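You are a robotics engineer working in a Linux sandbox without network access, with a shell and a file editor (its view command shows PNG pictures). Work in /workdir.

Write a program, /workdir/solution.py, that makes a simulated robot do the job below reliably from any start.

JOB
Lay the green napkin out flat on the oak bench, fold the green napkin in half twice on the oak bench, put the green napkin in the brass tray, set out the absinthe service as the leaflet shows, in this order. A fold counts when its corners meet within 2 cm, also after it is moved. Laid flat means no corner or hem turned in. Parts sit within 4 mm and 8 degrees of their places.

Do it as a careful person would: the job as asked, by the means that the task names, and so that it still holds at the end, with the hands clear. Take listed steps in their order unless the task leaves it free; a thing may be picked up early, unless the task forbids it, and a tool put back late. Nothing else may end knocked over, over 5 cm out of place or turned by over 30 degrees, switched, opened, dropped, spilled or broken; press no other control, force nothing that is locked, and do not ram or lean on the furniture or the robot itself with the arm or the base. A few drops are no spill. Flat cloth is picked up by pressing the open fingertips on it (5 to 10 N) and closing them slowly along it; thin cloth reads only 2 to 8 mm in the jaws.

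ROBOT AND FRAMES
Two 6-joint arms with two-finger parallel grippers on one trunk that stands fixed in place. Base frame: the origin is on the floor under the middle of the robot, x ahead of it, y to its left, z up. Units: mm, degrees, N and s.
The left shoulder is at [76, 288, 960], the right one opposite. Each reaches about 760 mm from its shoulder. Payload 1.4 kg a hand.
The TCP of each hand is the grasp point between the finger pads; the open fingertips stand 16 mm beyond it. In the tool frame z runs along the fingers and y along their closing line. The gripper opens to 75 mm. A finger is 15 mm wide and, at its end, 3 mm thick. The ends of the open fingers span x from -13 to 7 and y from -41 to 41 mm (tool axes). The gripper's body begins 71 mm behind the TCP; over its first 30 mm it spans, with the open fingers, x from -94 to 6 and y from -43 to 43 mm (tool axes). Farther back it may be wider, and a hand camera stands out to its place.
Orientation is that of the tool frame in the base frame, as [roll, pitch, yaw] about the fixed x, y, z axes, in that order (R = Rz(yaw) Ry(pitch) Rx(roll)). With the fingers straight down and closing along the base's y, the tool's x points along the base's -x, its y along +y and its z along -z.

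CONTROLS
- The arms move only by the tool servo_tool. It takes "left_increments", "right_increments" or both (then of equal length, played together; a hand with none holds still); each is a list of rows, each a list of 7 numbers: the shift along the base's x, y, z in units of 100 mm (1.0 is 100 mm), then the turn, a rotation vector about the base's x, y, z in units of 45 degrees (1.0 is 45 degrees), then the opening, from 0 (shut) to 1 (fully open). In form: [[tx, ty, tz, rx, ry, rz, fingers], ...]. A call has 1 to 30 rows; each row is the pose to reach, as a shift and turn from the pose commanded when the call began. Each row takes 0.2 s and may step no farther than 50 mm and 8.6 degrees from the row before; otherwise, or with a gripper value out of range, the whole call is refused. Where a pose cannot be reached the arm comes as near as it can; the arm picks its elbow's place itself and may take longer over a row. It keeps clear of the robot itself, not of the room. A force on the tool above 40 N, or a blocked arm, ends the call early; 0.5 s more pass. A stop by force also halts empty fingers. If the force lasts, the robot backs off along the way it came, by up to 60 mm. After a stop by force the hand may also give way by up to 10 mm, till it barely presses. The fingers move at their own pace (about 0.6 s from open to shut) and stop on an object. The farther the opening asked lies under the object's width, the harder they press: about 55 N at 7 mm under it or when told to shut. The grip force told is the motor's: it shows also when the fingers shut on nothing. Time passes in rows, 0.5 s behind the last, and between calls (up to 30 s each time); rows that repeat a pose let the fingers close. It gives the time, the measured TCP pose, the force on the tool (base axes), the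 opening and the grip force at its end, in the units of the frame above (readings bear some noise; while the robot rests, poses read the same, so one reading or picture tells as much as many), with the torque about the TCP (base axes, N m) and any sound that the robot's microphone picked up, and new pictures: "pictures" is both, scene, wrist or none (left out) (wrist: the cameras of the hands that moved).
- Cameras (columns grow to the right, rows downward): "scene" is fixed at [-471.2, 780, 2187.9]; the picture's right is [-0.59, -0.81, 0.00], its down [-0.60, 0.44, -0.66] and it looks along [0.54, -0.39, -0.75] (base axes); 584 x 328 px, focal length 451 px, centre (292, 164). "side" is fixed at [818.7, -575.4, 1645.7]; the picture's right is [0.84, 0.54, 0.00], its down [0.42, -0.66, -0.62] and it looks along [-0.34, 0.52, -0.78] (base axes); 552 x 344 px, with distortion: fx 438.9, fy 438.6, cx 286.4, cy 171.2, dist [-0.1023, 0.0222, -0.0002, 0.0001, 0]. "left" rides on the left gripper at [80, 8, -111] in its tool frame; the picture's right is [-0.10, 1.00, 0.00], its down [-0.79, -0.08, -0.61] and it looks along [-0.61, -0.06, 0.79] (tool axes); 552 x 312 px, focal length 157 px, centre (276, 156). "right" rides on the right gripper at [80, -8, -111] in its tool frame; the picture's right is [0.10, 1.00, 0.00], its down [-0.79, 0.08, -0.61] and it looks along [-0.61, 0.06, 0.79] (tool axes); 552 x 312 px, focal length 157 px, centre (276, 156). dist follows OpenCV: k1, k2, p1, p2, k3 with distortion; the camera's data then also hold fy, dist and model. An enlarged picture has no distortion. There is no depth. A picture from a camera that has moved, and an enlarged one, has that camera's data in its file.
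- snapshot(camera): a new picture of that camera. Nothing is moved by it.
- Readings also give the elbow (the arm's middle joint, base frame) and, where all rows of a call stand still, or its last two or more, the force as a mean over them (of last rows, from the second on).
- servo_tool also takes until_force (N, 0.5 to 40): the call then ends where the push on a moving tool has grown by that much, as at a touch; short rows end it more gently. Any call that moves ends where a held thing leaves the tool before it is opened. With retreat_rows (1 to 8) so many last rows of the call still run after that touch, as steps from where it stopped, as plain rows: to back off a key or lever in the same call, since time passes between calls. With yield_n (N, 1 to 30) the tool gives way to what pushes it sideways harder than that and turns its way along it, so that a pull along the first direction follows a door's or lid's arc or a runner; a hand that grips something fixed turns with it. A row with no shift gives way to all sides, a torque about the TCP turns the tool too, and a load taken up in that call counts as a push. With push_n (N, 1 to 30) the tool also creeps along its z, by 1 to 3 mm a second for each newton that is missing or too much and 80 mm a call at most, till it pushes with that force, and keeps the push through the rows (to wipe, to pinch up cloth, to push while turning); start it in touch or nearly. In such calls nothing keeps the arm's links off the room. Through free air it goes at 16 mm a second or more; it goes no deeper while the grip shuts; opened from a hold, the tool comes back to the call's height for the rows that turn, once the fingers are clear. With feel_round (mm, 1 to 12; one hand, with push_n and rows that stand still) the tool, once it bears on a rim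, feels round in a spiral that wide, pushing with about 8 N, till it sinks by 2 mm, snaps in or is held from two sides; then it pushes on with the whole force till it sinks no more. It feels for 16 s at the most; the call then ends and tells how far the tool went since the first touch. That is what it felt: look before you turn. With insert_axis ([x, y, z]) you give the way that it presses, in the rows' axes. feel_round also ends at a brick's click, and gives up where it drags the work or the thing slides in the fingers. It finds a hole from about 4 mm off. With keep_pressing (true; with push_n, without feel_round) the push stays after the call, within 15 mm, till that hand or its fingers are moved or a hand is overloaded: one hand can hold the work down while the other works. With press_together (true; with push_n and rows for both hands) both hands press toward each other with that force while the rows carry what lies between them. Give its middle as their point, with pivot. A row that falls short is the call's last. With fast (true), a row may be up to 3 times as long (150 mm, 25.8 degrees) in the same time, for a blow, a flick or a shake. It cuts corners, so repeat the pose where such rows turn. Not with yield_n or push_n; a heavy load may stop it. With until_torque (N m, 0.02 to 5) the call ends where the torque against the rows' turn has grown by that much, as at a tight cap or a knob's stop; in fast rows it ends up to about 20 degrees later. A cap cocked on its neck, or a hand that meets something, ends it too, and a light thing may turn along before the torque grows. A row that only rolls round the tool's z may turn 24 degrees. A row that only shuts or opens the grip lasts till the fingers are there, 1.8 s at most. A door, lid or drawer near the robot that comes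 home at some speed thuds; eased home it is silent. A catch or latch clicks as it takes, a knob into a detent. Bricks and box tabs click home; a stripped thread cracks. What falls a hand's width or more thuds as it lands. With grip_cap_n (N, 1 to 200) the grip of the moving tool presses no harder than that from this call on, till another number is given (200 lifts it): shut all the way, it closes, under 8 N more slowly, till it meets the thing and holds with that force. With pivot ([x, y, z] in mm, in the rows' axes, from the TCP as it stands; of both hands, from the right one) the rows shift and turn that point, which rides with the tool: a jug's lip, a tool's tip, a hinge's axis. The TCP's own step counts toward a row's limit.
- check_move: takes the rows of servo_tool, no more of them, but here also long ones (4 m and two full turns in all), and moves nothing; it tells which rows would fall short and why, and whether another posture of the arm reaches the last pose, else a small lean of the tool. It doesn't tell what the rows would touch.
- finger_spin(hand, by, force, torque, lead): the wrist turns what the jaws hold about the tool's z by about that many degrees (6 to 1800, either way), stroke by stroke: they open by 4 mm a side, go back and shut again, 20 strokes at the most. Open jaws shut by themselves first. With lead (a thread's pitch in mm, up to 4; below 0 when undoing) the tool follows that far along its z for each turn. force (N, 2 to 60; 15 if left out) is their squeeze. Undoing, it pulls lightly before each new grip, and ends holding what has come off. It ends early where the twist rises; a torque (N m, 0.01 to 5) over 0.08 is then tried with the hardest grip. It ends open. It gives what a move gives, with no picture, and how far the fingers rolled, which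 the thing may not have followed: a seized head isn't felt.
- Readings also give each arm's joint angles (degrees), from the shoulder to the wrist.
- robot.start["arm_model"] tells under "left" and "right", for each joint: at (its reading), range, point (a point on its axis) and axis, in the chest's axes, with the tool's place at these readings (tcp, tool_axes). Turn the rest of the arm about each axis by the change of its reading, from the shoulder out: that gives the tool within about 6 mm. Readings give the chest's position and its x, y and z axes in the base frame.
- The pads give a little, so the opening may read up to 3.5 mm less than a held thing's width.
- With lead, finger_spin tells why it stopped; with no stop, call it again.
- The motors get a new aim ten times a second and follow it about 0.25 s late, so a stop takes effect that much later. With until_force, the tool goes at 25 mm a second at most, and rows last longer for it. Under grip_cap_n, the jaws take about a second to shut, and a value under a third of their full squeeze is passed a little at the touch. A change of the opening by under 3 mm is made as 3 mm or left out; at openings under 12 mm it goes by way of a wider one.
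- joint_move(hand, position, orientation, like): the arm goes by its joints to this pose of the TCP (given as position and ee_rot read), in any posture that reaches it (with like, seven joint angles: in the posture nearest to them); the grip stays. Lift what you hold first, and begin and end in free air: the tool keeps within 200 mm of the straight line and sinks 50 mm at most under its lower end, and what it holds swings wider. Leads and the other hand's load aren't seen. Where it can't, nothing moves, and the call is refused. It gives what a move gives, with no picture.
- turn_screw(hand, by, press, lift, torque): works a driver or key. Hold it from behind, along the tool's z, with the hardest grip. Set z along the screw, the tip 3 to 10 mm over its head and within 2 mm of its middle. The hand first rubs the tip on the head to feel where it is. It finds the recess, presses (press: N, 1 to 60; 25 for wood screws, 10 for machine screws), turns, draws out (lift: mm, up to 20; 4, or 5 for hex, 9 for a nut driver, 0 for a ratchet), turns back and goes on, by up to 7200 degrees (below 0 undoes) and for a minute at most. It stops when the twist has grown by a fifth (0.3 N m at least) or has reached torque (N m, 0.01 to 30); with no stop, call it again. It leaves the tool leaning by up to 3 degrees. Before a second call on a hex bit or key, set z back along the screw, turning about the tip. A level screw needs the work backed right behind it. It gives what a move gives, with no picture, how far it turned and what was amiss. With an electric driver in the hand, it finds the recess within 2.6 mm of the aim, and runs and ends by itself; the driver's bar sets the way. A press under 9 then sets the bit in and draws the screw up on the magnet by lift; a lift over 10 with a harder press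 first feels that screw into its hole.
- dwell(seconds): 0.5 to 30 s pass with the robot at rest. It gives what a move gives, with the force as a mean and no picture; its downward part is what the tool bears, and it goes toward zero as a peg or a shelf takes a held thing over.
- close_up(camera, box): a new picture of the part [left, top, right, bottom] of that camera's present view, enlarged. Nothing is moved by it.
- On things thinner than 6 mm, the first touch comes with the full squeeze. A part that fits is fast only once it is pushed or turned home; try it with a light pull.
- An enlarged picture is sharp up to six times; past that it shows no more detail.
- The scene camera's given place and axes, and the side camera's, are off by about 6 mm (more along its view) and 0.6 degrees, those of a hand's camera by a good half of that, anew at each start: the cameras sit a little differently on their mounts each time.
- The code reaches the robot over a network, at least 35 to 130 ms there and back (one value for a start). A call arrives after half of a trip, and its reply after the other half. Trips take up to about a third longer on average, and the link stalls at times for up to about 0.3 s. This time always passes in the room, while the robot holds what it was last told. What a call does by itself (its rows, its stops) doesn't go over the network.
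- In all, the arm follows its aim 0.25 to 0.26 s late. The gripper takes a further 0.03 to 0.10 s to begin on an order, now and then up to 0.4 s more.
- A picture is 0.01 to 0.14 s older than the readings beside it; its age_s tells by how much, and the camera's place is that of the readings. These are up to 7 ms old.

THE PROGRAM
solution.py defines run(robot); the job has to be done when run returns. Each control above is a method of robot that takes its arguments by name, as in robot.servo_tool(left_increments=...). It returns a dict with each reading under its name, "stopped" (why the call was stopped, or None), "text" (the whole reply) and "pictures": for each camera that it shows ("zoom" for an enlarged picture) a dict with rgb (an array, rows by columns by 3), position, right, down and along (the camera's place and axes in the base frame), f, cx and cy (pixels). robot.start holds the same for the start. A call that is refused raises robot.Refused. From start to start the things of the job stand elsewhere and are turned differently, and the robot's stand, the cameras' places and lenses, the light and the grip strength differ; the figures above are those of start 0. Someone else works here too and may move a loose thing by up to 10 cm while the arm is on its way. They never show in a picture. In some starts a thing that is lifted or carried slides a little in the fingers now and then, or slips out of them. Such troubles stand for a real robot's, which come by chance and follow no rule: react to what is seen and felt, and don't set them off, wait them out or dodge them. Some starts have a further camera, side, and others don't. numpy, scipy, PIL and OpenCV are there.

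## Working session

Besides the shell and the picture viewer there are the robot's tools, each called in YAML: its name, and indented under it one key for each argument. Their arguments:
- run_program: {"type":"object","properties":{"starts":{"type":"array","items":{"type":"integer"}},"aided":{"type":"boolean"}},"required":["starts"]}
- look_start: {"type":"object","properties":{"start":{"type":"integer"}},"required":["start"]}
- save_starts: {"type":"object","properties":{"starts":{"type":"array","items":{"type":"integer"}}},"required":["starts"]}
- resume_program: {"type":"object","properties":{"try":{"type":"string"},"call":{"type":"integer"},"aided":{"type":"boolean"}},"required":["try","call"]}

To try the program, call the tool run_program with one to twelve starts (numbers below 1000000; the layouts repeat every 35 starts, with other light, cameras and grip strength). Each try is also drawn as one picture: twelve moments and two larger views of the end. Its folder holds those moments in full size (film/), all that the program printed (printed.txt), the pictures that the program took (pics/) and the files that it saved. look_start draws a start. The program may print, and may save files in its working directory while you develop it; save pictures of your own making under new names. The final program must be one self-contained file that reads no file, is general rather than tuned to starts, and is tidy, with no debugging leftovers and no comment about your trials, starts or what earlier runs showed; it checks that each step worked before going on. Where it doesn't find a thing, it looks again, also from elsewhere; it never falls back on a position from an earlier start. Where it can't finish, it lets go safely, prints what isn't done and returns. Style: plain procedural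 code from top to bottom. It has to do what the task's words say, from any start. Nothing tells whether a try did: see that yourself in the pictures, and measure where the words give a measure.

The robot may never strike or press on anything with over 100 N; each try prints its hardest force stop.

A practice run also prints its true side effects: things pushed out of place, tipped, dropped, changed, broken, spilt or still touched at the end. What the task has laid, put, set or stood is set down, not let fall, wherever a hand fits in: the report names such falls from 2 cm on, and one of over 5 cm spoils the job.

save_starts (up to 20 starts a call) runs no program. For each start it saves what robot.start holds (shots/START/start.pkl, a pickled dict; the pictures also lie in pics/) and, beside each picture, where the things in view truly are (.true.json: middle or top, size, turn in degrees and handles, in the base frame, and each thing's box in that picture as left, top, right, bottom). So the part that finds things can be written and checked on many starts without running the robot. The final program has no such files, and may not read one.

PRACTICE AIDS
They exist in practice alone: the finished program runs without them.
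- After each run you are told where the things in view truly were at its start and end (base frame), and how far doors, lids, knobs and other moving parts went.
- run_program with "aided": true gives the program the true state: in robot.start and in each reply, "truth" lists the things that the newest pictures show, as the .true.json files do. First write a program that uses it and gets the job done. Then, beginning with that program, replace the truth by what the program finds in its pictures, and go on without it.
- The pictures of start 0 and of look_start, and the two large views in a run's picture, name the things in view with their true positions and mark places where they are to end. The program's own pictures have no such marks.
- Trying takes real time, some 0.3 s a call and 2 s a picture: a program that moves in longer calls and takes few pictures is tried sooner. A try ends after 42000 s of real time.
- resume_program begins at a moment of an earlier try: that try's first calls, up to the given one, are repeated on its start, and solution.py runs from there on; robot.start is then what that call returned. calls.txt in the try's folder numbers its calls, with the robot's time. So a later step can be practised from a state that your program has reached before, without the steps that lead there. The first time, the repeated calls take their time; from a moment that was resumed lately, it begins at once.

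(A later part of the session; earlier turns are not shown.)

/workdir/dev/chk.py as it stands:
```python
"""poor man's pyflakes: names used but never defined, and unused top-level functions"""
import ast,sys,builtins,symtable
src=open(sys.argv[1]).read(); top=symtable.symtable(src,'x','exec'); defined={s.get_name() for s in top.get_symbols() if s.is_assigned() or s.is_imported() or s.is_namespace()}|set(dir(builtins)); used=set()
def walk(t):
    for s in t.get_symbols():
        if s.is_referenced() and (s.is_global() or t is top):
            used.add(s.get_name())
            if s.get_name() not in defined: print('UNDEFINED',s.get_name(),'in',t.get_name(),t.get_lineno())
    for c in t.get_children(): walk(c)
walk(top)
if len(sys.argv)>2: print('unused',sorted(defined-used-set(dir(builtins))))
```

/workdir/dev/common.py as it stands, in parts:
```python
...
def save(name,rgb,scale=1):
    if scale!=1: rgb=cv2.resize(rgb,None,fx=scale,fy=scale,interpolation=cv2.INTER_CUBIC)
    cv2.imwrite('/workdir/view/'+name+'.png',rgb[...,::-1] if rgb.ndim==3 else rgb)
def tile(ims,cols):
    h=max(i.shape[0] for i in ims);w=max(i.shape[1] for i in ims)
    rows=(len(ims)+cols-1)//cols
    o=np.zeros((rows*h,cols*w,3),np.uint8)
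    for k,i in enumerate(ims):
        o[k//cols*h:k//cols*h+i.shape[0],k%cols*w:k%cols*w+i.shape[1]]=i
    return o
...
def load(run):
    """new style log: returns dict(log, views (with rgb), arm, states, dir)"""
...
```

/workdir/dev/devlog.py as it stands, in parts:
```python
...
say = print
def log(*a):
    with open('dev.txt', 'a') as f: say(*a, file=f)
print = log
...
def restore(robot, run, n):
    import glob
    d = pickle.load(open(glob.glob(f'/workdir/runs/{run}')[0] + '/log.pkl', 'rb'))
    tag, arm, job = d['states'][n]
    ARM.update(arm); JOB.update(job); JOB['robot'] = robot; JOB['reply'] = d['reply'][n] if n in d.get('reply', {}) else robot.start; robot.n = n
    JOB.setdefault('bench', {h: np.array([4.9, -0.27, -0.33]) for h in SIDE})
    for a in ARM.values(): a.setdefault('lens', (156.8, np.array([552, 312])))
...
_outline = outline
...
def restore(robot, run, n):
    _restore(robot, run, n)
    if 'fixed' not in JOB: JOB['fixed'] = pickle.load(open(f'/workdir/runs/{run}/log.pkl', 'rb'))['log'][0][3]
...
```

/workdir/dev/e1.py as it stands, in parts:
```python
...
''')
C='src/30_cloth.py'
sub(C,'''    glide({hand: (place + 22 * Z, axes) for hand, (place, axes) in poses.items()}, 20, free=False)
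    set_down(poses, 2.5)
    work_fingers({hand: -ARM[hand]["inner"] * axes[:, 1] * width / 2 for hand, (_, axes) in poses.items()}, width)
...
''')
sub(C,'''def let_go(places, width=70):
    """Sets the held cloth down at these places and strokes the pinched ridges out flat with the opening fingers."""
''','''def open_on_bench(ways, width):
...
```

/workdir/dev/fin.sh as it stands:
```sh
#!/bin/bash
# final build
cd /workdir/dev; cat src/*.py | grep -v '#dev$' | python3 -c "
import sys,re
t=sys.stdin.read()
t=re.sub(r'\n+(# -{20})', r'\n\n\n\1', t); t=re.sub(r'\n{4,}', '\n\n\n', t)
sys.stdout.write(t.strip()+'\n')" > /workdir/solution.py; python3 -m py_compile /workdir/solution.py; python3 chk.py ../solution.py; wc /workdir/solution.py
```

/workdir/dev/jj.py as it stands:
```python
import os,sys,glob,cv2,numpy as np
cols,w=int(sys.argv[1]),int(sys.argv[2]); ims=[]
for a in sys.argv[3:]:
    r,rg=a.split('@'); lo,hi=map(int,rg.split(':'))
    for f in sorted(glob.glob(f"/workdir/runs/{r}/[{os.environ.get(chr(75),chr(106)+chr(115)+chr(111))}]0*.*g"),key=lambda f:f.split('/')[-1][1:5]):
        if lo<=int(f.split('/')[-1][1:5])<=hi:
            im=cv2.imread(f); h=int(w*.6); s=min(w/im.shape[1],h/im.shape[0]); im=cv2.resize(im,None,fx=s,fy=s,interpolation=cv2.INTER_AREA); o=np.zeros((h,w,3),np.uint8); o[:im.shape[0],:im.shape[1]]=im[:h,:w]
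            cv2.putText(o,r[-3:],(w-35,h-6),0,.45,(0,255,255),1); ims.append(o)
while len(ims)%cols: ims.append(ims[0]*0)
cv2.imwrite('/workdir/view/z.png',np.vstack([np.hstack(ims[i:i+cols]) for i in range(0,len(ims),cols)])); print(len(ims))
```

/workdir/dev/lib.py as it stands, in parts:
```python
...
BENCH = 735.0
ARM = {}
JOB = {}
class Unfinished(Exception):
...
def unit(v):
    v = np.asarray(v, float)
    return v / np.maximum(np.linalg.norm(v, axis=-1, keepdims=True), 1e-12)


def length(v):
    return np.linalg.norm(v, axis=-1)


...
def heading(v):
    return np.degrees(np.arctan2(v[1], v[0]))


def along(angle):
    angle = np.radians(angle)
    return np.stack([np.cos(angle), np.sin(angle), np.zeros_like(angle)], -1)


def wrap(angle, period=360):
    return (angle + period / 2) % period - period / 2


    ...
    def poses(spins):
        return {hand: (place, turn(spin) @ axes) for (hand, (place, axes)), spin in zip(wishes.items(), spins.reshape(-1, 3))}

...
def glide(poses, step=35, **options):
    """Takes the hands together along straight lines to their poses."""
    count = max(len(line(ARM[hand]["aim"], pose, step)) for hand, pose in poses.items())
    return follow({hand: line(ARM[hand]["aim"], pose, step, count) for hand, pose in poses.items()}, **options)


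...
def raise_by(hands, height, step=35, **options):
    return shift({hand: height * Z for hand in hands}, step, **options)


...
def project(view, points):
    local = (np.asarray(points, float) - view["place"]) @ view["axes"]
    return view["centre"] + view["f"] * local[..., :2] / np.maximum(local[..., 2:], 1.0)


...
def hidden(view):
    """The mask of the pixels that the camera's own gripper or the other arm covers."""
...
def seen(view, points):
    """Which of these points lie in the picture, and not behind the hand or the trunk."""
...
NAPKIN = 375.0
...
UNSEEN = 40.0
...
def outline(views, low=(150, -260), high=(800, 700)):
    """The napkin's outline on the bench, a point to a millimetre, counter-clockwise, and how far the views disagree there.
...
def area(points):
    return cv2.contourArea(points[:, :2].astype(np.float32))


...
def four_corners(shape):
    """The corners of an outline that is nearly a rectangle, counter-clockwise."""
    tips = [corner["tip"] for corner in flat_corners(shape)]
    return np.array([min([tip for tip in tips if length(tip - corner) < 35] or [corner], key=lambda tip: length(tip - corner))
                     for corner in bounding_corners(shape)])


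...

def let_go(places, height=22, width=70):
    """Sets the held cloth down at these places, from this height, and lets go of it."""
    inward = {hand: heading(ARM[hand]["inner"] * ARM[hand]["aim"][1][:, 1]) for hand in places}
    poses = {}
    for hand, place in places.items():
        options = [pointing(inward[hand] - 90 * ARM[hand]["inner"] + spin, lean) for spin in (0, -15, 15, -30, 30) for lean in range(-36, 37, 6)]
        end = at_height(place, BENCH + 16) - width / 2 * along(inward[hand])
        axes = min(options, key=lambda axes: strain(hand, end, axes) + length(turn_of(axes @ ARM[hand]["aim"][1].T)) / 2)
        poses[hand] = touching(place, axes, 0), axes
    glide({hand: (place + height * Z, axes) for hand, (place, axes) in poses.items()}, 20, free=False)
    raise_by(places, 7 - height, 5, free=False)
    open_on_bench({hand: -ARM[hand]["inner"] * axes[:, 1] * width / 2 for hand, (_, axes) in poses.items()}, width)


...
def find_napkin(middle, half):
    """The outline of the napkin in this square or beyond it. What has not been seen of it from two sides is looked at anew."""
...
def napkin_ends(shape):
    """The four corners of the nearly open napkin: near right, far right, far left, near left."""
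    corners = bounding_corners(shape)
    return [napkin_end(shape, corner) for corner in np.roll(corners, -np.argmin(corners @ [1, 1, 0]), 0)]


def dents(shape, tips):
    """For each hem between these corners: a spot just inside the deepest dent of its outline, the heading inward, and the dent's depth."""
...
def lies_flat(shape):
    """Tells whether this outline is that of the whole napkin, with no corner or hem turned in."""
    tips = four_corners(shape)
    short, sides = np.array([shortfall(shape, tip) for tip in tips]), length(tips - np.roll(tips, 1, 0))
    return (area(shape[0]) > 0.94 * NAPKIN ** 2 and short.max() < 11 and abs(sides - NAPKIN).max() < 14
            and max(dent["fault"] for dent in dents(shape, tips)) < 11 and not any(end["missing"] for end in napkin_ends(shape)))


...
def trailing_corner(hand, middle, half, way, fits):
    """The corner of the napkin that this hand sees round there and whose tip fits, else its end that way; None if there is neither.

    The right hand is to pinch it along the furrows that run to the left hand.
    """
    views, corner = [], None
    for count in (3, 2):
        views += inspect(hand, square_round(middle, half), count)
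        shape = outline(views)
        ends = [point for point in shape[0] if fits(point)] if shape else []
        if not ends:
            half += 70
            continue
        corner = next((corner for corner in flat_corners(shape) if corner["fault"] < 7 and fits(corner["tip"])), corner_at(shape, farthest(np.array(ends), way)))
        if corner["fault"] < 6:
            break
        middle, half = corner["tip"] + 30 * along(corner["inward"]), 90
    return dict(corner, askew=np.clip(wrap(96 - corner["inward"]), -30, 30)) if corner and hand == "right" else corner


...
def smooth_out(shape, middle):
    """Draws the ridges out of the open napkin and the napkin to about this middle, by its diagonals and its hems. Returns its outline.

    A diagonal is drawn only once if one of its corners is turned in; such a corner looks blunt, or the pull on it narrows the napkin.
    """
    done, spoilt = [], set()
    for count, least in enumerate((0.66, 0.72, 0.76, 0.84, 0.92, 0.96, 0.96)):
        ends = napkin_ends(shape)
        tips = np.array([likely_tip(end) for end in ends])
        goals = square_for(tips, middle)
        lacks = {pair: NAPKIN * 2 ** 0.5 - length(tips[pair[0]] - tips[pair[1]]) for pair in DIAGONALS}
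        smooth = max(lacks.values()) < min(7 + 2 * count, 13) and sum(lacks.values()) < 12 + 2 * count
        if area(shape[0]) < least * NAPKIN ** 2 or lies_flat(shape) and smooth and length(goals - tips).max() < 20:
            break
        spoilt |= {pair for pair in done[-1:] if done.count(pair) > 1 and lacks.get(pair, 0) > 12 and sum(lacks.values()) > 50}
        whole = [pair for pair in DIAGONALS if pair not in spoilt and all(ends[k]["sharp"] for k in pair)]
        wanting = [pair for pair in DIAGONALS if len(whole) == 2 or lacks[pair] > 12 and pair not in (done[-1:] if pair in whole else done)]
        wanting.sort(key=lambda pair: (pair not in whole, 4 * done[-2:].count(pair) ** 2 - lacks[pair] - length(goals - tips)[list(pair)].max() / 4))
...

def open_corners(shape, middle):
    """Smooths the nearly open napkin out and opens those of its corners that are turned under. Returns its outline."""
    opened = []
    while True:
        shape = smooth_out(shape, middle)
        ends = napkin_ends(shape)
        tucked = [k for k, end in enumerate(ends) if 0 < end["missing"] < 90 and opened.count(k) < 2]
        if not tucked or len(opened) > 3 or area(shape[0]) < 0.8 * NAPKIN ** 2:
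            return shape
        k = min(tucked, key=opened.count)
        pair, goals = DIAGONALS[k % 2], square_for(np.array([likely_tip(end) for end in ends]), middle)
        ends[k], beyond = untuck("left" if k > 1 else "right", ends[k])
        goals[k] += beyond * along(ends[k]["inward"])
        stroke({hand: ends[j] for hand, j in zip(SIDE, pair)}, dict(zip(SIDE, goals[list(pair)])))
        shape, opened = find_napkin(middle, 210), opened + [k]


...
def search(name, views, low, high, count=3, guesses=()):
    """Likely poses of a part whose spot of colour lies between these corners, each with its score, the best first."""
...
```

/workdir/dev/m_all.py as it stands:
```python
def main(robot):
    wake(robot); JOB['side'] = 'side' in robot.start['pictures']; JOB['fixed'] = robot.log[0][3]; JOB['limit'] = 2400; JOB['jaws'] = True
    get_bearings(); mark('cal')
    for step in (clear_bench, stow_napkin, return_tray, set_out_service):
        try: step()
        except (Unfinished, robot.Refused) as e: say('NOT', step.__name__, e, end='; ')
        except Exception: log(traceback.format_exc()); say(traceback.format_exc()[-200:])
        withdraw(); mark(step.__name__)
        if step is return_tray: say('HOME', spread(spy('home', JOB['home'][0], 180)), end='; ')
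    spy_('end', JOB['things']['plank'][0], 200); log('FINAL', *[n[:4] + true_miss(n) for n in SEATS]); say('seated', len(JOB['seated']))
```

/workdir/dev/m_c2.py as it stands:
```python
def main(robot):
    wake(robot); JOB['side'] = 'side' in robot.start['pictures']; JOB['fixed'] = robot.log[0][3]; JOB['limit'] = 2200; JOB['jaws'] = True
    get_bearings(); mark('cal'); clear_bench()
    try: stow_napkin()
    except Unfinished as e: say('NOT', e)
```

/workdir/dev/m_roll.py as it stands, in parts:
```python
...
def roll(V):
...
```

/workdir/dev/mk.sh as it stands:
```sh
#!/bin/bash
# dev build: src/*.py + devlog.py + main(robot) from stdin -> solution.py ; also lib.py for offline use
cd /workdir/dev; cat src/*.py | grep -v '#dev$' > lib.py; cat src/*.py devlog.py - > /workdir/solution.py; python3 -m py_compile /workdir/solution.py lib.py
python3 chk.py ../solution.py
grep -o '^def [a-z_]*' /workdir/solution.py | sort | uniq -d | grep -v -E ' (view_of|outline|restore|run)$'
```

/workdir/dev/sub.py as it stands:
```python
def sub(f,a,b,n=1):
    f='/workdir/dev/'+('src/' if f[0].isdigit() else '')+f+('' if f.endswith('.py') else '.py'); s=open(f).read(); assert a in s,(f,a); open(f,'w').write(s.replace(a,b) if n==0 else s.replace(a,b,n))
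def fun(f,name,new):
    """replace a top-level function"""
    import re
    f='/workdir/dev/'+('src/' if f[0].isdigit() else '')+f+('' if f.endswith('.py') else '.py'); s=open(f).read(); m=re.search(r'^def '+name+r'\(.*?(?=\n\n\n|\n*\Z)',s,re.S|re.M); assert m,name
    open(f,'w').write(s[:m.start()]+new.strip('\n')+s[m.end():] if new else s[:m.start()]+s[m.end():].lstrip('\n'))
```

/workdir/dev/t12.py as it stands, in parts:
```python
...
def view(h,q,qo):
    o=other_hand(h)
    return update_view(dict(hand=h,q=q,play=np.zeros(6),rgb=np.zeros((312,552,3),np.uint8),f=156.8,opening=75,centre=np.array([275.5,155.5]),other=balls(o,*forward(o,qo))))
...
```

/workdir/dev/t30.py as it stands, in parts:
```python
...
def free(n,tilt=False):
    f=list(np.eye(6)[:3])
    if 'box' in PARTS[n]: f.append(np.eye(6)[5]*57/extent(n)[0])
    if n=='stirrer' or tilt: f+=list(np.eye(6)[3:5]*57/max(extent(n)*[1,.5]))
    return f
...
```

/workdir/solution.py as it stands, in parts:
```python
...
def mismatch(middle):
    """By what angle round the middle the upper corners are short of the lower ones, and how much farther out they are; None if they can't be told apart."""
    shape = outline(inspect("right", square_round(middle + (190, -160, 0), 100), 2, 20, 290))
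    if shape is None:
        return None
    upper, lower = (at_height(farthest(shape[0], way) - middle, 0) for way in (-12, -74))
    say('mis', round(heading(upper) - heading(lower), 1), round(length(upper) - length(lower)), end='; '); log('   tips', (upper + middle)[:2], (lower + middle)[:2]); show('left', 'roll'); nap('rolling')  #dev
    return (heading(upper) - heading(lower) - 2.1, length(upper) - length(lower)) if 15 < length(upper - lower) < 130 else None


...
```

```bash
cd /workdir/dev; python3 - <<'E'
from sub import *
sub('30_cloth','''    return dict(corner, askew=np.clip(wrap(96 - corner["inward"]), -30, 30)) if corner and hand == "right" else corner
''','''    if corner and hand == "right":
        return dict(corner, askew=np.clip(wrap(96 - corner["inward"]), -30, 30))
    return corner and dict(corner, tip=corner["tip"] + 8 * along(corner["inward"]))
''')
sub('30_cloth','''    The right hand is to pinch it along the furrows that run to the left hand.
''','''    The right hand is to pinch it along the furrows that run to the left hand, the left hand so far in that the tip stays free.
''')
sub('30_cloth','''def open_corners(shape, middle):
    """Smooths the nearly open napkin out and opens those of its corners that are turned under. Returns its outline."""''','''def with_turned_hem(ends):
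    """These four corners; if one side is too short, its near end stands for the crease along which the next hem is turned under."""
    tips = np.array([end["tip"] for end in ends])
    sides = length(np.roll(tips, -1, 0) - tips)
    near, far = sorted((sides.argmin(), (sides.argmin() + 1) % 4), key=lambda k: tips[k] @ along(-20))
    if NAPKIN - sides.min() > 11 and not any(end["missing"] for end in ends):
        inward = heading(unit(tips[far] - tips[near]) + 0.4 * along(ends[near]["inward"]))
        tip = tips[near] + 15 * along(ends[near]["inward"]) - 16 * along(inward)
        ends[near] = dict(ends[near], tip=tip, inward=inward, missing=NAPKIN - sides.min())
    return ends


def open_corners(shape, middle):
    """Smooths the nearly open napkin out and opens those of its corners and hems that are turned under. Returns its outline."""''')
sub('30_cloth','''        ends = napkin_ends(shape)
        tucked = [k for k, end in enumerate(ends) if 0 < end["missing"] < 90 and opened.count(k) < 2]
        if not tucked or''','''        ends = with_turned_hem(napkin_ends(shape))
        tucked = [k for k, end in enumerate(ends) if 0 < end["missing"] < 90 and opened.count(k) < 2]
        if lies_flat(shape) or not tucked or''')
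sub('30_cloth','def let_go(places, height=22, width=70):\n    """Sets the held cloth down at these places, from this height, and lets go of it."""','def let_go(places, width=70):\n    """Sets the held cloth down at these places and lets go of it."""')
sub('30_cloth','''    glide({hand: (place + height * Z, axes) for hand, (place, axes) in poses.items()}, 20, free=False)
    raise_by(places, 7 - height, 5, free=False)''','''    glide({hand: (place + 22 * Z, axes) for hand, (place, axes) in poses.items()}, 20, free=False)
    raise_by(places, -15, 5, free=False)''')
E
cat > m_tmp.py <<'E'
def main(robot):
    restore(robot, '125_start467', 225); JOB['limit'] = 0; JOB['jaws'] = True
    middle = np.array([max(JOB["front"] + 215, 430), JOB["lane"], BENCH])
    shape = open_corners(find_napkin(middle, 220), middle)
    say('flat', lies_flat(shape))
E
./mk.sh < m_tmp.py
```

```text
(no output)
```

resume_program:
  try: "125_start467"
  call: 225
  aided: true

```text
start 467: the program ran to its end; ended at 1770 s after 457 calls; force stops 0; side effects: none; picture: runs/127_start467/film.png
truly, at the start (base frame, mm): green napkin middle [499.0, 104.0, 758.0], its own corners [[436.0, 115.0, 736.0], [488.0, -4.0, 736.0], [492.0, 109.0, 806.0], [510.0, 226.0, 736.0]], 18% lying open; oak bench top [587.0, 220.0, 735.0], turned -90.0 degrees; linen tray top [393.0, 393.0, 739.0], turned -65.0 degrees; walnut serving plank middle [502.0, -284.0, 766.0], turned -98.0 degrees; reservoir glass middle [402.0, -166.0, 789.0], turned -92.0 degrees; small carafe middle [385.0, -250.0, 800.0], turned -136.0 degrees; absinthe miniature middle [267.0, -246.0, 784.0], turned 146.0 degrees; dripper bowl middle [288.0, -116.0, 754.0], turned -153.0 degrees; absinthe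 sugar cube middle [359.0, -334.0, 752.0], turned -178.0 degrees; carafe stopper middle [252.0, -350.0, 759.0], turned -88.0 degrees; stirrer middle [351.0, -371.0, 803.0], turned -92.0 degrees; absinthe board middle [384.0, -260.0, 753.0], turned -92.0 degrees; brass tray middle [393.0, 393.0, 746.0], turned -65.0 degrees
truly, at the end (base frame, mm): green napkin middle [429.0, 121.0, 736.0], its own corners [[241.0, 306.0, 740.0], [246.0, -68.0, 736.0], [617.0, -67.0, 736.0], [613.0, 306.0, 736.0]], 100% lying open; oak bench top [587.0, 220.0, 735.0], turned -90.0 degrees; linen tray top [369.0, 480.0, 739.0], turned -61.0 degrees; walnut serving plank middle [502.0, -284.0, 766.0], turned -98.0 degrees; reservoir glass middle [404.0, -166.0, 789.0], turned -89.0 degrees; small carafe middle [385.0, -250.0, 800.0], turned -136.0 degrees; absinthe miniature middle [267.0, -245.0, 784.0], turned 146.0 degrees; dripper bowl middle [321.0, -182.0, 756.0], turned 166.0 degrees; absinthe sugar cube middle [359.0, -334.0, 752.0], turned -178.0 degrees; carafe stopper middle [252.0, -350.0, 759.0], turned -88.0 degrees; stirrer middle [350.0, -371.0, 803.0], turned -92.0 degrees; absinthe board middle [384.0, -260.0, 753.0], turned -92.0 degrees; absinthe leaflet middle [833.0, 368.0, 868.0], turned -96.0 degrees; brass tray middle [369.0, 480.0, 746.0], turned -61.0 degrees
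0.91 0.91 0.94 0.91 untuck l 30 0.99 0.99 0.97 0.99 0.99 0.97 1.0 flat False
```

```bash
cd /workdir/dev; grep "^stroked\|^untucked\|flat?\|lacks\|sides" /workdir/runs/127_*/dev.txt | cut -c1-170 | tail -34; K=so python3 jj.py 3 500 '127_*467@640:700'
```

```text
   lacks [18. 15.] [1, 1, 1, 1] [0, 0, 0, 0] [ 3.  3. 15. 14.]
   flat? 0.917 [[249.0, 308.0], [256.0, -65.0], [623.0, -46.0], [593.0, 321.0]] [2. 2. 2. 2.] [344. 373. 367. 368.] [10, 5, 4, 3]
untucked #404 [[226, 312, 736], [244, -57, 736], [616, -48, 736], [546, 315, 736]] 0.88 755.0
   sides [320. 369. 372. 370.] diag [531. 479.] h [0. 0. 0. 0.]
   lacks [52.  1.] [1, 1, 1, 1] [0, 0, 0, 0] [13.  6. 54. 10.]
   flat? 0.871 [[234.0, 315.0], [253.0, -54.0], [626.0, -41.0], [615.0, 327.0]] [ 2.  2.  2. 63.] [382. 369. 373. 368.] [2, 4, 53, 31]
stroked #436 [[230, 310, 741], [245, -63, 736], [615, -53, 736], [603, 318, 736]] 0.99 741.0
   sides [373. 373. 370. 371.] diag [529. 523.] h [5. 0. 0. 0.]
   lacks [ 9. -2.] [1, 1, 1, 1] [0, 0, 0, 0] [6. 4. 1. 9.]
   flat? 0.976 [[234.0, 315.0], [256.0, -60.0], [625.0, -47.0], [609.0, 323.0]] [2. 2. 2. 2.] [375. 376. 370. 370.] [2, 13, 4, 0]
stroked #473 [[230, 310, 741], [245, -64, 736], [615, -53, 736], [603, 317, 736]] 0.99 741.0
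   sides [373. 374. 370. 370.] diag [529. 523.] h [5. 0. 0. 0.]
   lacks [ 8. -2.] [1, 1, 1, 1] [0, 0, 0, 0] [5. 4. 1. 8.]
   flat? 0.972 [[234.0, 315.0], [255.0, -61.0], [625.0, -46.0], [609.0, 323.0]] [2. 2. 2. 2.] [375. 376. 370. 369.] [5, 16, 4, 0]
stroked #510 [[234, 304, 739], [247, -65, 737], [617, -62, 736], [601, 308, 736]] 0.97 742.0
   sides [367. 369. 370. 370.] diag [530. 514.] h [3. 1. 0. 0.]
   lacks [17. -0.] [1, 1, 1, 1] [0, 0, 0, 0] [6. 2. 7. 3.]
   flat? 0.963 [[240.0, 308.0], [257.0, -62.0], [626.0, -56.0], [608.0, 313.0]] [2. 2. 2. 2.] [368. 371. 369. 369.] [3, 9, 7, 0]
stroked #546 [[235, 305, 740], [244, -69, 736], [616, -62, 736], [606, 308, 736]] 0.99 742.0
   sides [371. 374. 372. 370.] diag [529. 523.] h [4. 0. 0. 0.]
   lacks [ 9. -1.] [1, 1, 1, 1] [0, 0, 0, 0] [3. 2. 4. 4.]
   flat? 0.977 [[239.0, 310.0], [255.0, -66.0], [626.0, -56.0], [612.0, 313.0]] [2. 2. 2. 2.] [373. 376. 371. 369.] [2, 11, 4, 0]
stroked #582 [[235, 305, 740], [243, -69, 736], [615, -63, 736], [606, 308, 736]] 0.99 742.0
   sides [371. 374. 372. 371.] diag [529. 523.] h [4. 0. 0. 0.]
   lacks [ 8. -1.] [1, 1, 1, 1] [0, 0, 0, 0] [2. 2. 3. 4.]
   flat? 0.978 [[240.0, 309.0], [253.0, -65.0], [625.0, -56.0], [613.0, 314.0]] [2. 2. 2. 2.] [373. 375. 372. 370.] [4, 12, 4, 0]
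stroked #619 [[236, 302, 739], [246, -70, 736], [616, -67, 736], [605, 304, 736]] 0.97 742.0
   sides [369. 372. 370. 371.] diag [530. 518.] h [3. 0. 0. 0.]
   lacks [13. -1.] [1, 1, 1, 1] [0, 0, 0, 0] [4. 2. 5. 3.]
   flat? 0.967 [[241.0, 306.0], [257.0, -67.0], [626.0, -60.0], [612.0, 309.0]] [2. 2. 2. 2.] [371. 373. 370. 369.] [5, 12, 6, 0]
stroked #655 [[241, 306, 740], [246, -68, 736], [617, -67, 736], [613, 306, 736]] 1.0 742.0
   sides [372. 374. 371. 373.] diag [530. 524.] h [4. 0. 0. 0.]
   flat? 0.98 [[246.0, 310.0], [257.0, -65.0], [627.0, -61.0], [619.0, 312.0]] [2. 2. 2. 2.] [373. 375. 371. 373.] [4, 13, 3, 0]
   flat? 0.98 [[246.0, 310.0], [257.0, -65.0], [627.0, -61.0], [619.0, 312.0]] [2. 2. 2. 2.] [373. 375. 371. 373.] [4, 13, 3, 0]
6
```

View /workdir/view/z.png

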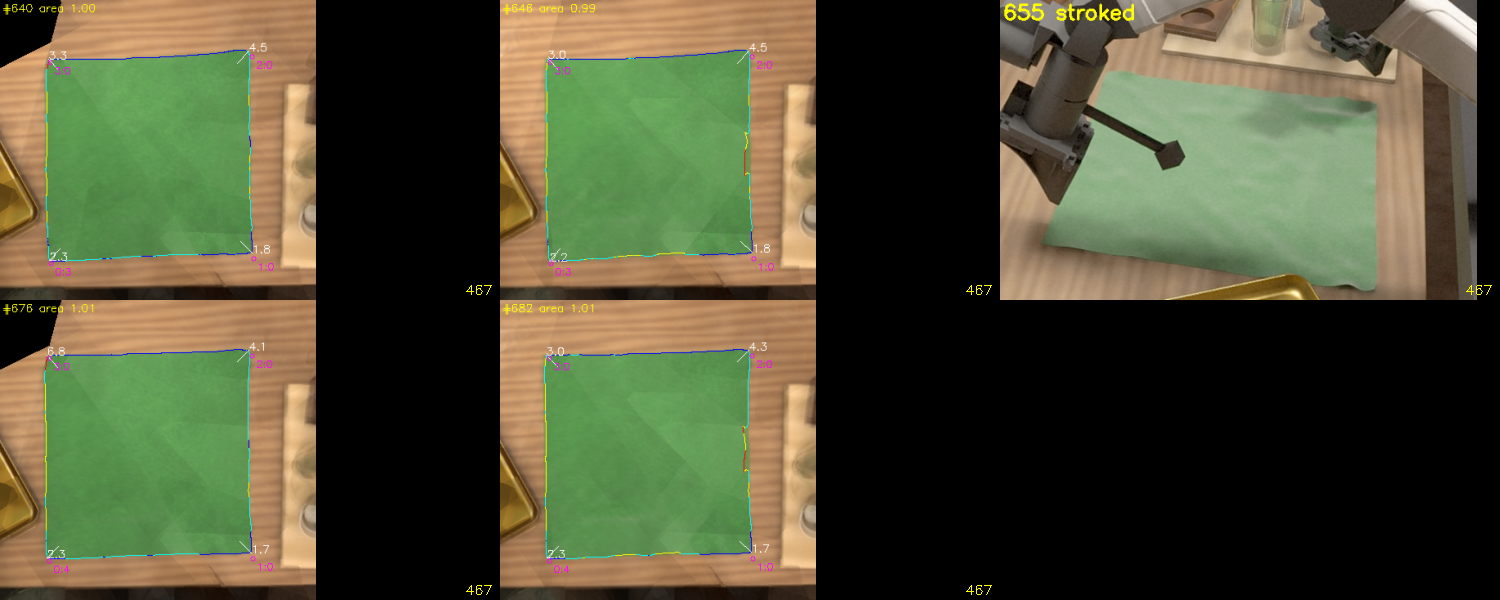

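```bash
cd /workdir/dev; sed -n 1,62p src/25_see_cloth.py; grep -n "^def seen" -A16 src/20_cam.py; grep -n "^def view_of" -A24 src/20_cam.py; grep -n "^def load" -A22 common.py
```

```text
# ---------------------------------------------------------------- seeing cloth

NAPKIN = 375.0
BLUNT = 10.0
UNSEEN = 40.0


def shows_cloth(view, points):
    return sample(tones(blur(view["rgb"], 0.7))[..., 1], project(view, points), -1) > JOB["bench"][view["hand"]][1] + 0.33


def signed_distance(mask):
    inside, outside = (cv2.distanceTransform(part.astype(np.uint8), cv2.DIST_L2, 5) for part in (mask, ~mask))
    return np.where(mask, inside - 0.5, 0.5 - outside)


def outline(views, low=(150, -260), high=(800, 700)):
    """The napkin's outline on the bench, a point to a millimetre, counter-clockwise, and how far the views disagree there.

    Where an edge lies flat they agree, but for one from which a fold hides it; where it is not seen twice it counts as UNSEEN.
    """
    grid = level_grid(low, high, 1.0, BENCH + 1)
    green = np.array([ndimage.binary_fill_holes(shows_cloth(view, grid)) for view in views])
    visible = np.array([seen(view, grid) for view in views])
    mask = ndimage.binary_opening((green | ~visible).all(0) & visible.any(0), iterations=2)
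    contours, _ = cv2.findContours(mask.astype(np.uint8), cv2.RETR_EXTERNAL, cv2.CHAIN_APPROX_NONE)
    if not contours or max(map(cv2.contourArea, contours)) < 1500:
        return None
    cells = max(contours, key=cv2.contourArea)[:, 0, ::-1]
    cells = cells[::-1] if cv2.contourArea(cells.astype(np.int32), True) < 0 else cells
    points = ndimage.gaussian_filter1d(grid[tuple(cells.T)], 1.5, axis=0, mode="wrap")
    beyond = np.array([signed_distance(g | ~v)[tuple(cells.T)] for g, v in zip(green, visible)])
    counts = np.array([signed_distance(v)[tuple(cells.T)] for v in visible]) > beyond + 2
    ranked = np.sort(np.where(counts, np.minimum(beyond, 30), 0), 0)
    gaps = np.select([counts.sum(0) > 2, counts.sum(0) > 1], [np.minimum(ranked[-1], 2 * ranked[-2] + 5), ranked[-1]], UNSEEN)
    outward = np.cross(unit(np.roll(points, -5, 0) - np.roll(points, 5, 0)), Z)
    points += outward * ndimage.gaussian_filter1d(np.minimum(ranked.sum(0) / np.maximum(counts.sum(0), 1), 2.5), 4, mode="wrap")[:, None]
    way = np.r_[0, np.cumsum(length(np.diff(points, axis=0)))]
    table = np.stack([np.interp(np.arange(way[-1]), way, column) for column in np.c_[points, gaps].T], 1)
    return table[:, :3], table[:, 3]


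def area(points):
    return cv2.contourArea(points[:, :2].astype(np.float32))


def fit_line(points):
    """The middle of these points, their direction from first to last, and how far they stray from that line."""
    middle = points.mean(0)
    way = np.linalg.svd(points - middle, full_matrices=False)[2][0]
    return middle, way * np.sign(way @ (points[-1] - points[0])), np.cross(way, points - middle)[:, 2].std()


def crossing(one, other):
    (a, u), (b, v) = one[:2], other[:2]
    return a + u * np.cross(b - a, v)[2] / np.cross(u, v)[2]


def farthest(points, way):
    """The tip of an outline towards this heading, with what its rounding has taken off."""
91:def seen(view, points):
92-    """Which of these points lie in the picture, and not behind the hand or the trunk."""
93-    if "clear" not in view:
94-        view["clear"] = (~hidden(view)).astype(np.uint8) * 255
95-    ahead, up = TRUNK - view["place"][[0, 2]]
96-    sight = points - view["place"]
97-    return (sample(view["clear"], project(view, points)) > 250) & (sight @ view["axes"][:, 2] > 10) & (sight @ (-up, 0, ahead) > 0)
98-
99-
100-def blur(image, sigma, weight=None):
101-    if weight is None:
102-        return cv2.GaussianBlur(image.astype(np.float32), (0, 0), sigma)
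103-    total = np.maximum(blur(weight, sigma), 1e-4)
104-    if image.ndim == 3:
105-        weight, total = weight[..., None], total[..., None]
106-    return blur(image * weight, sigma) / total
107-
13:def view_of(hand, picture):
14-    """A picture of a hand's camera, taken at rest, with its true pose."""
15-    arm, other = ARM[hand], other_hand(hand)
16-    return update_view(dict(hand=hand, q=true_joints(hand) - arm["offset"], play=np.zeros(6), rgb=picture["rgb"], f=picture["f"],
17-                            opening=arm["opening"], centre=np.array([picture["cx"], picture["cy"]]) - 0.5, other=balls(other, *tool(other))))
18-
19-
20-def look(hand, points=None):
21-    """A picture from a hand, enlarged to just show these points if some are given."""
22-    robot = JOB["robot"]
23-    if points is None:
24-        return view_of(hand, robot.snapshot(camera=hand)["pictures"][hand])
25-    f, size = ARM[hand]["lens"]
26-    place, axes = camera_pose(hand, true_joints(hand), ARM[hand]["mount_error"])
27-    pixels = project(dict(place=place, axes=axes, f=f, centre=size / 2), points)
28-    half = np.clip(np.ptp(pixels, axis=0) / 2, size / 12, size / 2)
29-    middle = np.clip((pixels.min(0) + pixels.max(0)) / 2, half, size - half)
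30-    return view_of(hand, robot.close_up(camera=hand, box=[*(middle - half).tolist(), *(middle + half).tolist()])["pictures"]["zoom"])
31-
32-
33-def project(view, points):
34-    local = (np.asarray(points, float) - view["place"]) @ view["axes"]
35-    return view["centre"] + view["f"] * local[..., :2] / np.maximum(local[..., 2:], 1.0)
36-
37-
18:def load_run(run):
19-    """log entries with pictures attached: list of (kind, reading, {cam: dict with rgb}, cmd)"""
20-    d=glob.glob(f'/workdir/runs/{run}*')[0]
21-    log=pickle.load(open(d+'/log.pkl','rb'))
22-    js=[(f,json.load(open(f))) for f in sorted(glob.glob(d+'/pics/*.json'))]
23-    used=set()
24-    for k,r,cs,cmd in log:
25-        for name,c in cs.items():
26-            for f,j in js:
27-                if f not in used and f.endswith(f'_{name}.json') and np.allclose(j['position'],c['position'],atol=.051) and abs(j['cx']-c['cx'])<.06:
28-                    used.add(f);c['rgb']=cv2.imread(f[:-5]+'.png')[...,::-1].copy();c['file']=os.path.basename(f)[:-5];break
29-    return log
30:def load(run):
31-    """new style log: returns dict(log, views (with rgb), arm, states, dir)"""
32-    d=glob.glob(f'/workdir/runs/{run}')[0]
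33-    L=pickle.load(open(d+'/log.pkl','rb'));L['dir']=d
34-    js=[(f,json.load(open(f))) for f in sorted(glob.glob(d+'/pics/*.json')) if not os.path.basename(f).startswith('000')]
35-    used=set()
36-    for k,v in enumerate(L['views']):
37-        c=v['raw']
38-        if os.path.exists(f'{d}/v{k:04d}.png'): v['rgb']=cv2.imread(f'{d}/v{k:04d}.png')[...,::-1].copy(); v['file']=f'v{k:04d}'; continue
39-        for f,j in js:
40-            if f not in used and np.allclose(j['position'],c['position'],atol=.051) and abs(j['cx']-c['cx'])<.06 and abs(j['f']-c['f'])<.06:
41-                used.add(f);v['rgb']=cv2.imread(f[:-5]+'.png')[...,::-1].copy();v['file']=os.path.basename(f)[:-5];break
42-    return L
43-def plot(series,w=260,h=260,equal=False,title=''):
44-    """series: list of (x,y) arrays -> rgb image with unit-ish grid"""
45-    im=np.full((h,w,3),255,np.uint8);xs=np.concatenate([s[0] for s in series]);ys=np.concatenate([s[1] for s in series])
46-    x0,x1,y0,y1=xs.min(),xs.max()+1e-9,ys.min(),ys.max()+1e-9
47-    f=lambda x,y:(int(25+(x-x0)/(x1-x0)*(w-32)),int(h-14-(y-y0)/(y1-y0)*(h-28)))
48-    for lo,hi,vert in((x0,x1,1),(y0,y1,0)):
49-        st=10**np.floor(np.log10((hi-lo)/3));st*=[m for m in(1,2,5,10) if (hi-lo)/st/m<=9][0]
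50-        for g in np.arange(np.ceil(lo/st),hi/st+1e-6)*st:
51-            a,b=(f(g,y0),f(g,y1)) if vert else (f(x0,g),f(x1,g));cv2.line(im,a,b,(215,215,215))
52-            cv2.putText(im,f'{g:g}',(a[0]-6,h-2) if vert else (0,a[1]+3),0,.33,(0,0,0))
```

```bash
cd /workdir/dev; grep -n "^def hidden" -A22 src/20_cam.py; python3 - <<'E'
from common import *
import lib as S
L=load('127_start467'); S.ARM.update(L['arm']); L0=pickle.load(open('/workdir/runs/125_start467/log.pkl','rb')); S.JOB.update(L0['states'][225][2])
V=[v for v in L['views'] if 'rgb' in v and v['n']>676]
ims=[]
for v in V:
    im=v['rgb'].copy(); h=S.hidden(v); im[h]=(im[h]*.6+np.array([100,0,0])).astype(np.uint8)
    p=S.project(v,np.array([[450,-60,736.]]))[0]; cv2.circle(im,tuple(p.astype(int)),9,(0,0,255),1); ims.append(cv2.resize(im,(700,396))); print(v['n'],v['hand'],v['place'].round(),v['f'])
save('z',tile(ims,2))
E
```

```text
57:def hidden(view):
58-    """The mask of the pixels that the camera's own gripper or the other arm covers."""
59-    place, axes = view["tool"]
60-    mask = np.zeros(view["rgb"].shape[:2], np.uint8)
61-    half = view["opening"] / 2
62-    solids = [[(x, y, z) for x in (-96, 8) for y in (-50, 50) for z in (-60, -112)],
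63-              [(x, y, z) for x in (-80, -8) for y in (-36, 36) for z in (-100, -160)]]
64-    for side in (-1, 1):
65-        solids.append([(x, side * (half + y), z) for xs, ys, z in (((-16, 10), (-3, 6), 19), ((-90, 8), (-3, 30), -55), ((-90, 8), (-3, 30), -72))
66-                       for x in xs for y in ys])
67-    for solid in solids:
68-        pixels = np.clip(project(view, place + np.array(solid, float) @ axes.T), -3000, 3000)
69-        cv2.fillConvexPoly(mask, cv2.convexHull(pixels.round().astype(np.int32)), 1)
70-    for ball in view.get("other", []):
71-        ray = ball[:3] - view["place"]
72-        if ray @ view["axes"][:, 2] > ball[3]:
73-            rim = ball[:3] + 1.1 * ball[3] * unit(np.cross(ray, along(np.arange(0, 360, 30)) @ view["axes"].T))
74-            cv2.fillConvexPoly(mask, np.clip(project(view, rim), -3000, 3000).round().astype(np.int32), 1)
75-    return mask > 0
76-
77-
78-# ---------------------------------------------------------------- calibration
79-
679 left [ 582.  440. 1033.] 233.3
682 left [ 585.  174. 1035.] 185.2
```

View /workdir/view/z.png

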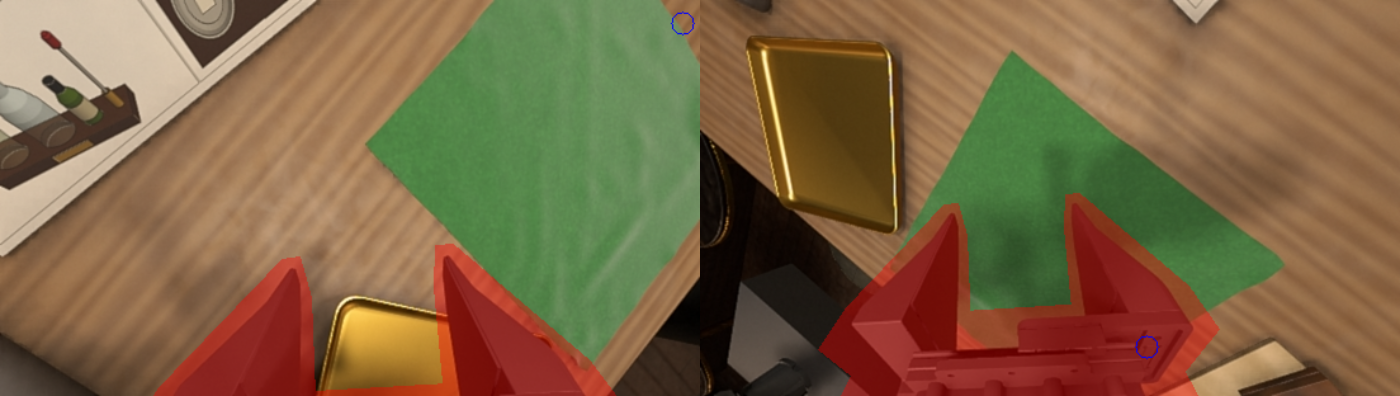

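```bash
cd /workdir/dev; cat > t_steep.py <<'E'
import sys,re
from common import *
import lib as S
S.log=lambda *a:None
_seen=S.seen; _o=getattr(S,'_outline',S.outline)
for run in sys.argv[1:]:
    L=load(run); S.ARM.update(L['arm']); S.JOB.update(L['states'][max(L['states'])][2])
    for l in open(L['dir']+'/dev.txt'):
        if not l.startswith('stroked'): continue
        n=int(re.search(r'#(\d+)',l)[1]); op=l.split(']]')[1].split()[0]; V=[]
        if float(op)<0.97: continue
        for v in L['views']:
            if v['n']>n and v['n']-(V[-1]['n'] if V else n)<=6 and 'rgb' in v and len(V)<10: V.append(v)
        s=f'{run} {n} {op} {len(V)}'
        for k in (9,1.4):
            S.seen=lambda v,g:_seen(v,g)&(S.length((g-v['place'])[...,:2])<k*(v['place'][2]-735))
            sh=_o(V[:8]); u=(sh[1]==S.UNSEEN).sum()
            if u>=12: sh=_o(V)
            t=S.four_corners(sh); s+=f" | u{u},{(sh[1]==S.UNSEEN).sum()} a{S.area(sh[0])/375**2:.3f} {[round(c['fault']) for c in S.dents(sh,t)]} {int(S.lies_flat(sh))}"
        print(s,flush=True)
E
grep -n "_outline" devlog.py | head -3; timeout 560 python3 t_steep.py 125_start455 125_start457 125_start461 125_start464 125_start466 126_start468 126_start473 126_start485 126_start489
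```

```text
63:_outline = outline
65:    sh = _outline(views, *a, **k); low, high, cell = (170, JOB.get('lane', 125) - 300), (720, JOB.get('lane', 125) + 280), 1.5
125_start455 278 0.99 10 | u107,0 a0.995 [4, 2, 0, 0] 1 | u107,0 a0.998 [4, 1, 0, 0] 1
125_start457 190 0.99 10 | u97,0 a0.965 [3, 7, 2, 0] 1 | u97,0 a0.969 [3, 3, 1, 0] 0
125_start457 227 1.0 10 | u57,0 a0.973 [3, 8, 1, 1] 1 | u57,0 a0.977 [3, 5, 4, 1] 1
125_start461 239 0.98 10 | u0,0 a0.975 [0, 5, 7, 3] 1 | u0,0 a0.977 [0, 7, 6, 4] 1
125_start461 320 0.99 10 | u0,0 a0.981 [1, 3, 4, 1] 1 | u0,0 a0.983 [0, 5, 4, 1] 1
125_start464 240 1.0 10 | u0,0 a0.995 [0, 1, 0, 0] 1 | u29,0 a0.993 [0, 3, 0, 1] 1
125_start466 562 0.97 10 | u0,0 a0.973 [0, 3, 6, 6] 1 | u0,0 a0.975 [0, 4, 6, 6] 1
126_start468 218 0.97 10 | u63,0 a0.957 [0, 4, 3, 0] 0 | u63,0 a0.958 [0, 5, 4, 0] 0
126_start468 255 0.98 10 | u77,0 a0.979 [0, 3, 4, 4] 1 | u77,0 a0.980 [0, 4, 4, 4] 1
126_start473 540 0.97 8 | u0,0 a0.942 [0, 6, 5, 4] 0 | u90,90 a0.944 [4, 8, 5, 4] 1
126_start473 568 0.98 10 | u122,0 a0.961 [0, 5, 8, 4] 1 | u134,0 a0.962 [0, 6, 8, 4] 1
126_start485 238 1.0 10 | u0,0 a0.985 [0, 5, 3, 1] 1 | u20,0 a0.983 [1, 3, 5, 1] 1
126_start489 243 0.99 10 | u14,0 a0.982 [0, 5, 4, 0] 1 | u66,52 a0.985 [0, 2, 4, 0] 1
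126_start489 276 0.98 10 | u0,0 a0.973 [0, 6, 2, 0] 1 | u30,0 a0.976 [3, 6, 2, 0] 1
```

```bash
cd /workdir/dev; python3 - <<'E'
from sub import *
sub('25_see_cloth','''    visible = np.array([seen(view, grid) for view in views])
''','''    visible = np.array([seen(view, grid) & (unit(view["place"] - grid)[..., 2] > 0.55) for view in views])
''')
sub('25_see_cloth','''where it is not seen twice it counts as UNSEEN.
''','''where it is not seen twice it counts as UNSEEN.
    What a view shows at a shallow angle is left out.
''')
E
grep -n "^def unit" -A3 src/*.py; ./mk.sh < m_c2.py; cat > t_heap.py <<'E'
import sys,re
from common import *
import lib as S
S.log=lambda *a:None
for run in sys.argv[1:]:
    L=load(run); S.ARM.update(L['arm']); S.JOB.update(L['states'][max(L['states'])][2])
    sh=S._outline([v for v in L['views'][:24] if 'rgb' in v],high=(800,500)); print(run,(sh[0].mean(0)-S.JOB['heap']).round(),round(S.area(sh[0])/375**2,2))
E
timeout 500 python3 t_heap.py 125_start455 125_start457 125_start461 126_start484 126_start488 126_start468 109_start445 109_start449
```

```text
src/00_head.py:25:def unit(v):
src/00_head.py-26-    v = np.asarray(v, float)
src/00_head.py-27-    return v / np.maximum(np.linalg.norm(v, axis=-1, keepdims=True), 1e-12)
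src/00_head.py-28-Traceback (most recent call last):
  File "/workdir/dev/t_heap.py", line 7, in <module>
    sh=S._outline([v for v in L['views'][:24] if 'rgb' in v],high=(800,500)); print(run,(sh[0].mean(0)-S.JOB['heap']).round(),round(S.area(sh[0])/375**2,2))
       ^^^^^^^^^^
AttributeError: module 'lib' has no attribute '_outline'. Did you mean: 'outline'?
```

```bash
cd /workdir/dev; sed -i 's/S._outline/S.outline/' t_heap.py; grep -c "> 0.55" lib.py; timeout 500 python3 t_heap.py 125_start455 125_start457 125_start461 126_start484 126_start488 126_start468 109_start445 109_start449
```

```text
2
125_start455 [-0. -1.  0.] 0.07
125_start457 [  5. -10.   0.] 0.11
125_start461 [4. 7. 0.] 0.08
126_start484 [20. 28.  0.] 0.06
126_start488 [-6.  3.  0.] 0.11
126_start468 [  3. -11.   0.] 0.1
109_start445 [18.  5.  0.] 0.09
109_start449 [16. 36.  0.] 0.06
```

```bash
cd /workdir/dev; python3 - <<'E'
from sub import *
sub('35_fold','heading(lower) - 2.1,','heading(lower) - 1.6,')
E
./mk.sh < m_all.py; (timeout 280 python3 t_dry.py 0 25 2>&1 | grep -v "leeway 1 " | tail -5 | cut -c1-200) & (timeout 280 python3 t_dry2.py 2>&1 | grep -v "leeway 1 " | tail -5 | cut -c1-200); wait; ./fin.sh; python3 chk.py ../solution.py x; wc ../solution.py; grep -n "#dev\|log(\|say(" ../solution.py | head
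```

```text
   ! room 32 leeway -4 ['left', 'right'] glide:500<shift:504<raise_by:508<take_crease:1693 {'left': array([474., 296., 787.]), 'right': array([459., -43., 771.])}
tent [8, 8] strip [133 129 132 137]; mis 0.4 0; mis 0.4 0; fold 231/231; === layout 25
   ! room -14 leeway 16 ['left', 'right'] glide:500<shift:504<stroke:1515<smooth_out:1556 {'left': array([280., 234., 749.]), 'right': array([ 606., -122.,  730.])}

set l8 r8 set l8 r8 set l8 r8 set l8 r8 tent [8, 8] strip [133 129 132 137]; mis 0.4 0; mis 0.4 0; fold 231/231; 
  2716  18617 139894 /workdir/solution.py
unused ['run']
  2716  18617 139894 ../solution.py
658:    light = np.log(colour.sum(2) + 30)
752:        light, coarse = np.log(view["rgb"].sum(2) + 30.0), cell * view["f"] / (view["place"][2] - BENCH)
820:    red, green, blue = np.moveaxis(np.log(rgb + 6.0), -1, 0)
1992:        light = blur(np.log(view["rgb"] + 20.0), 1.0)
```

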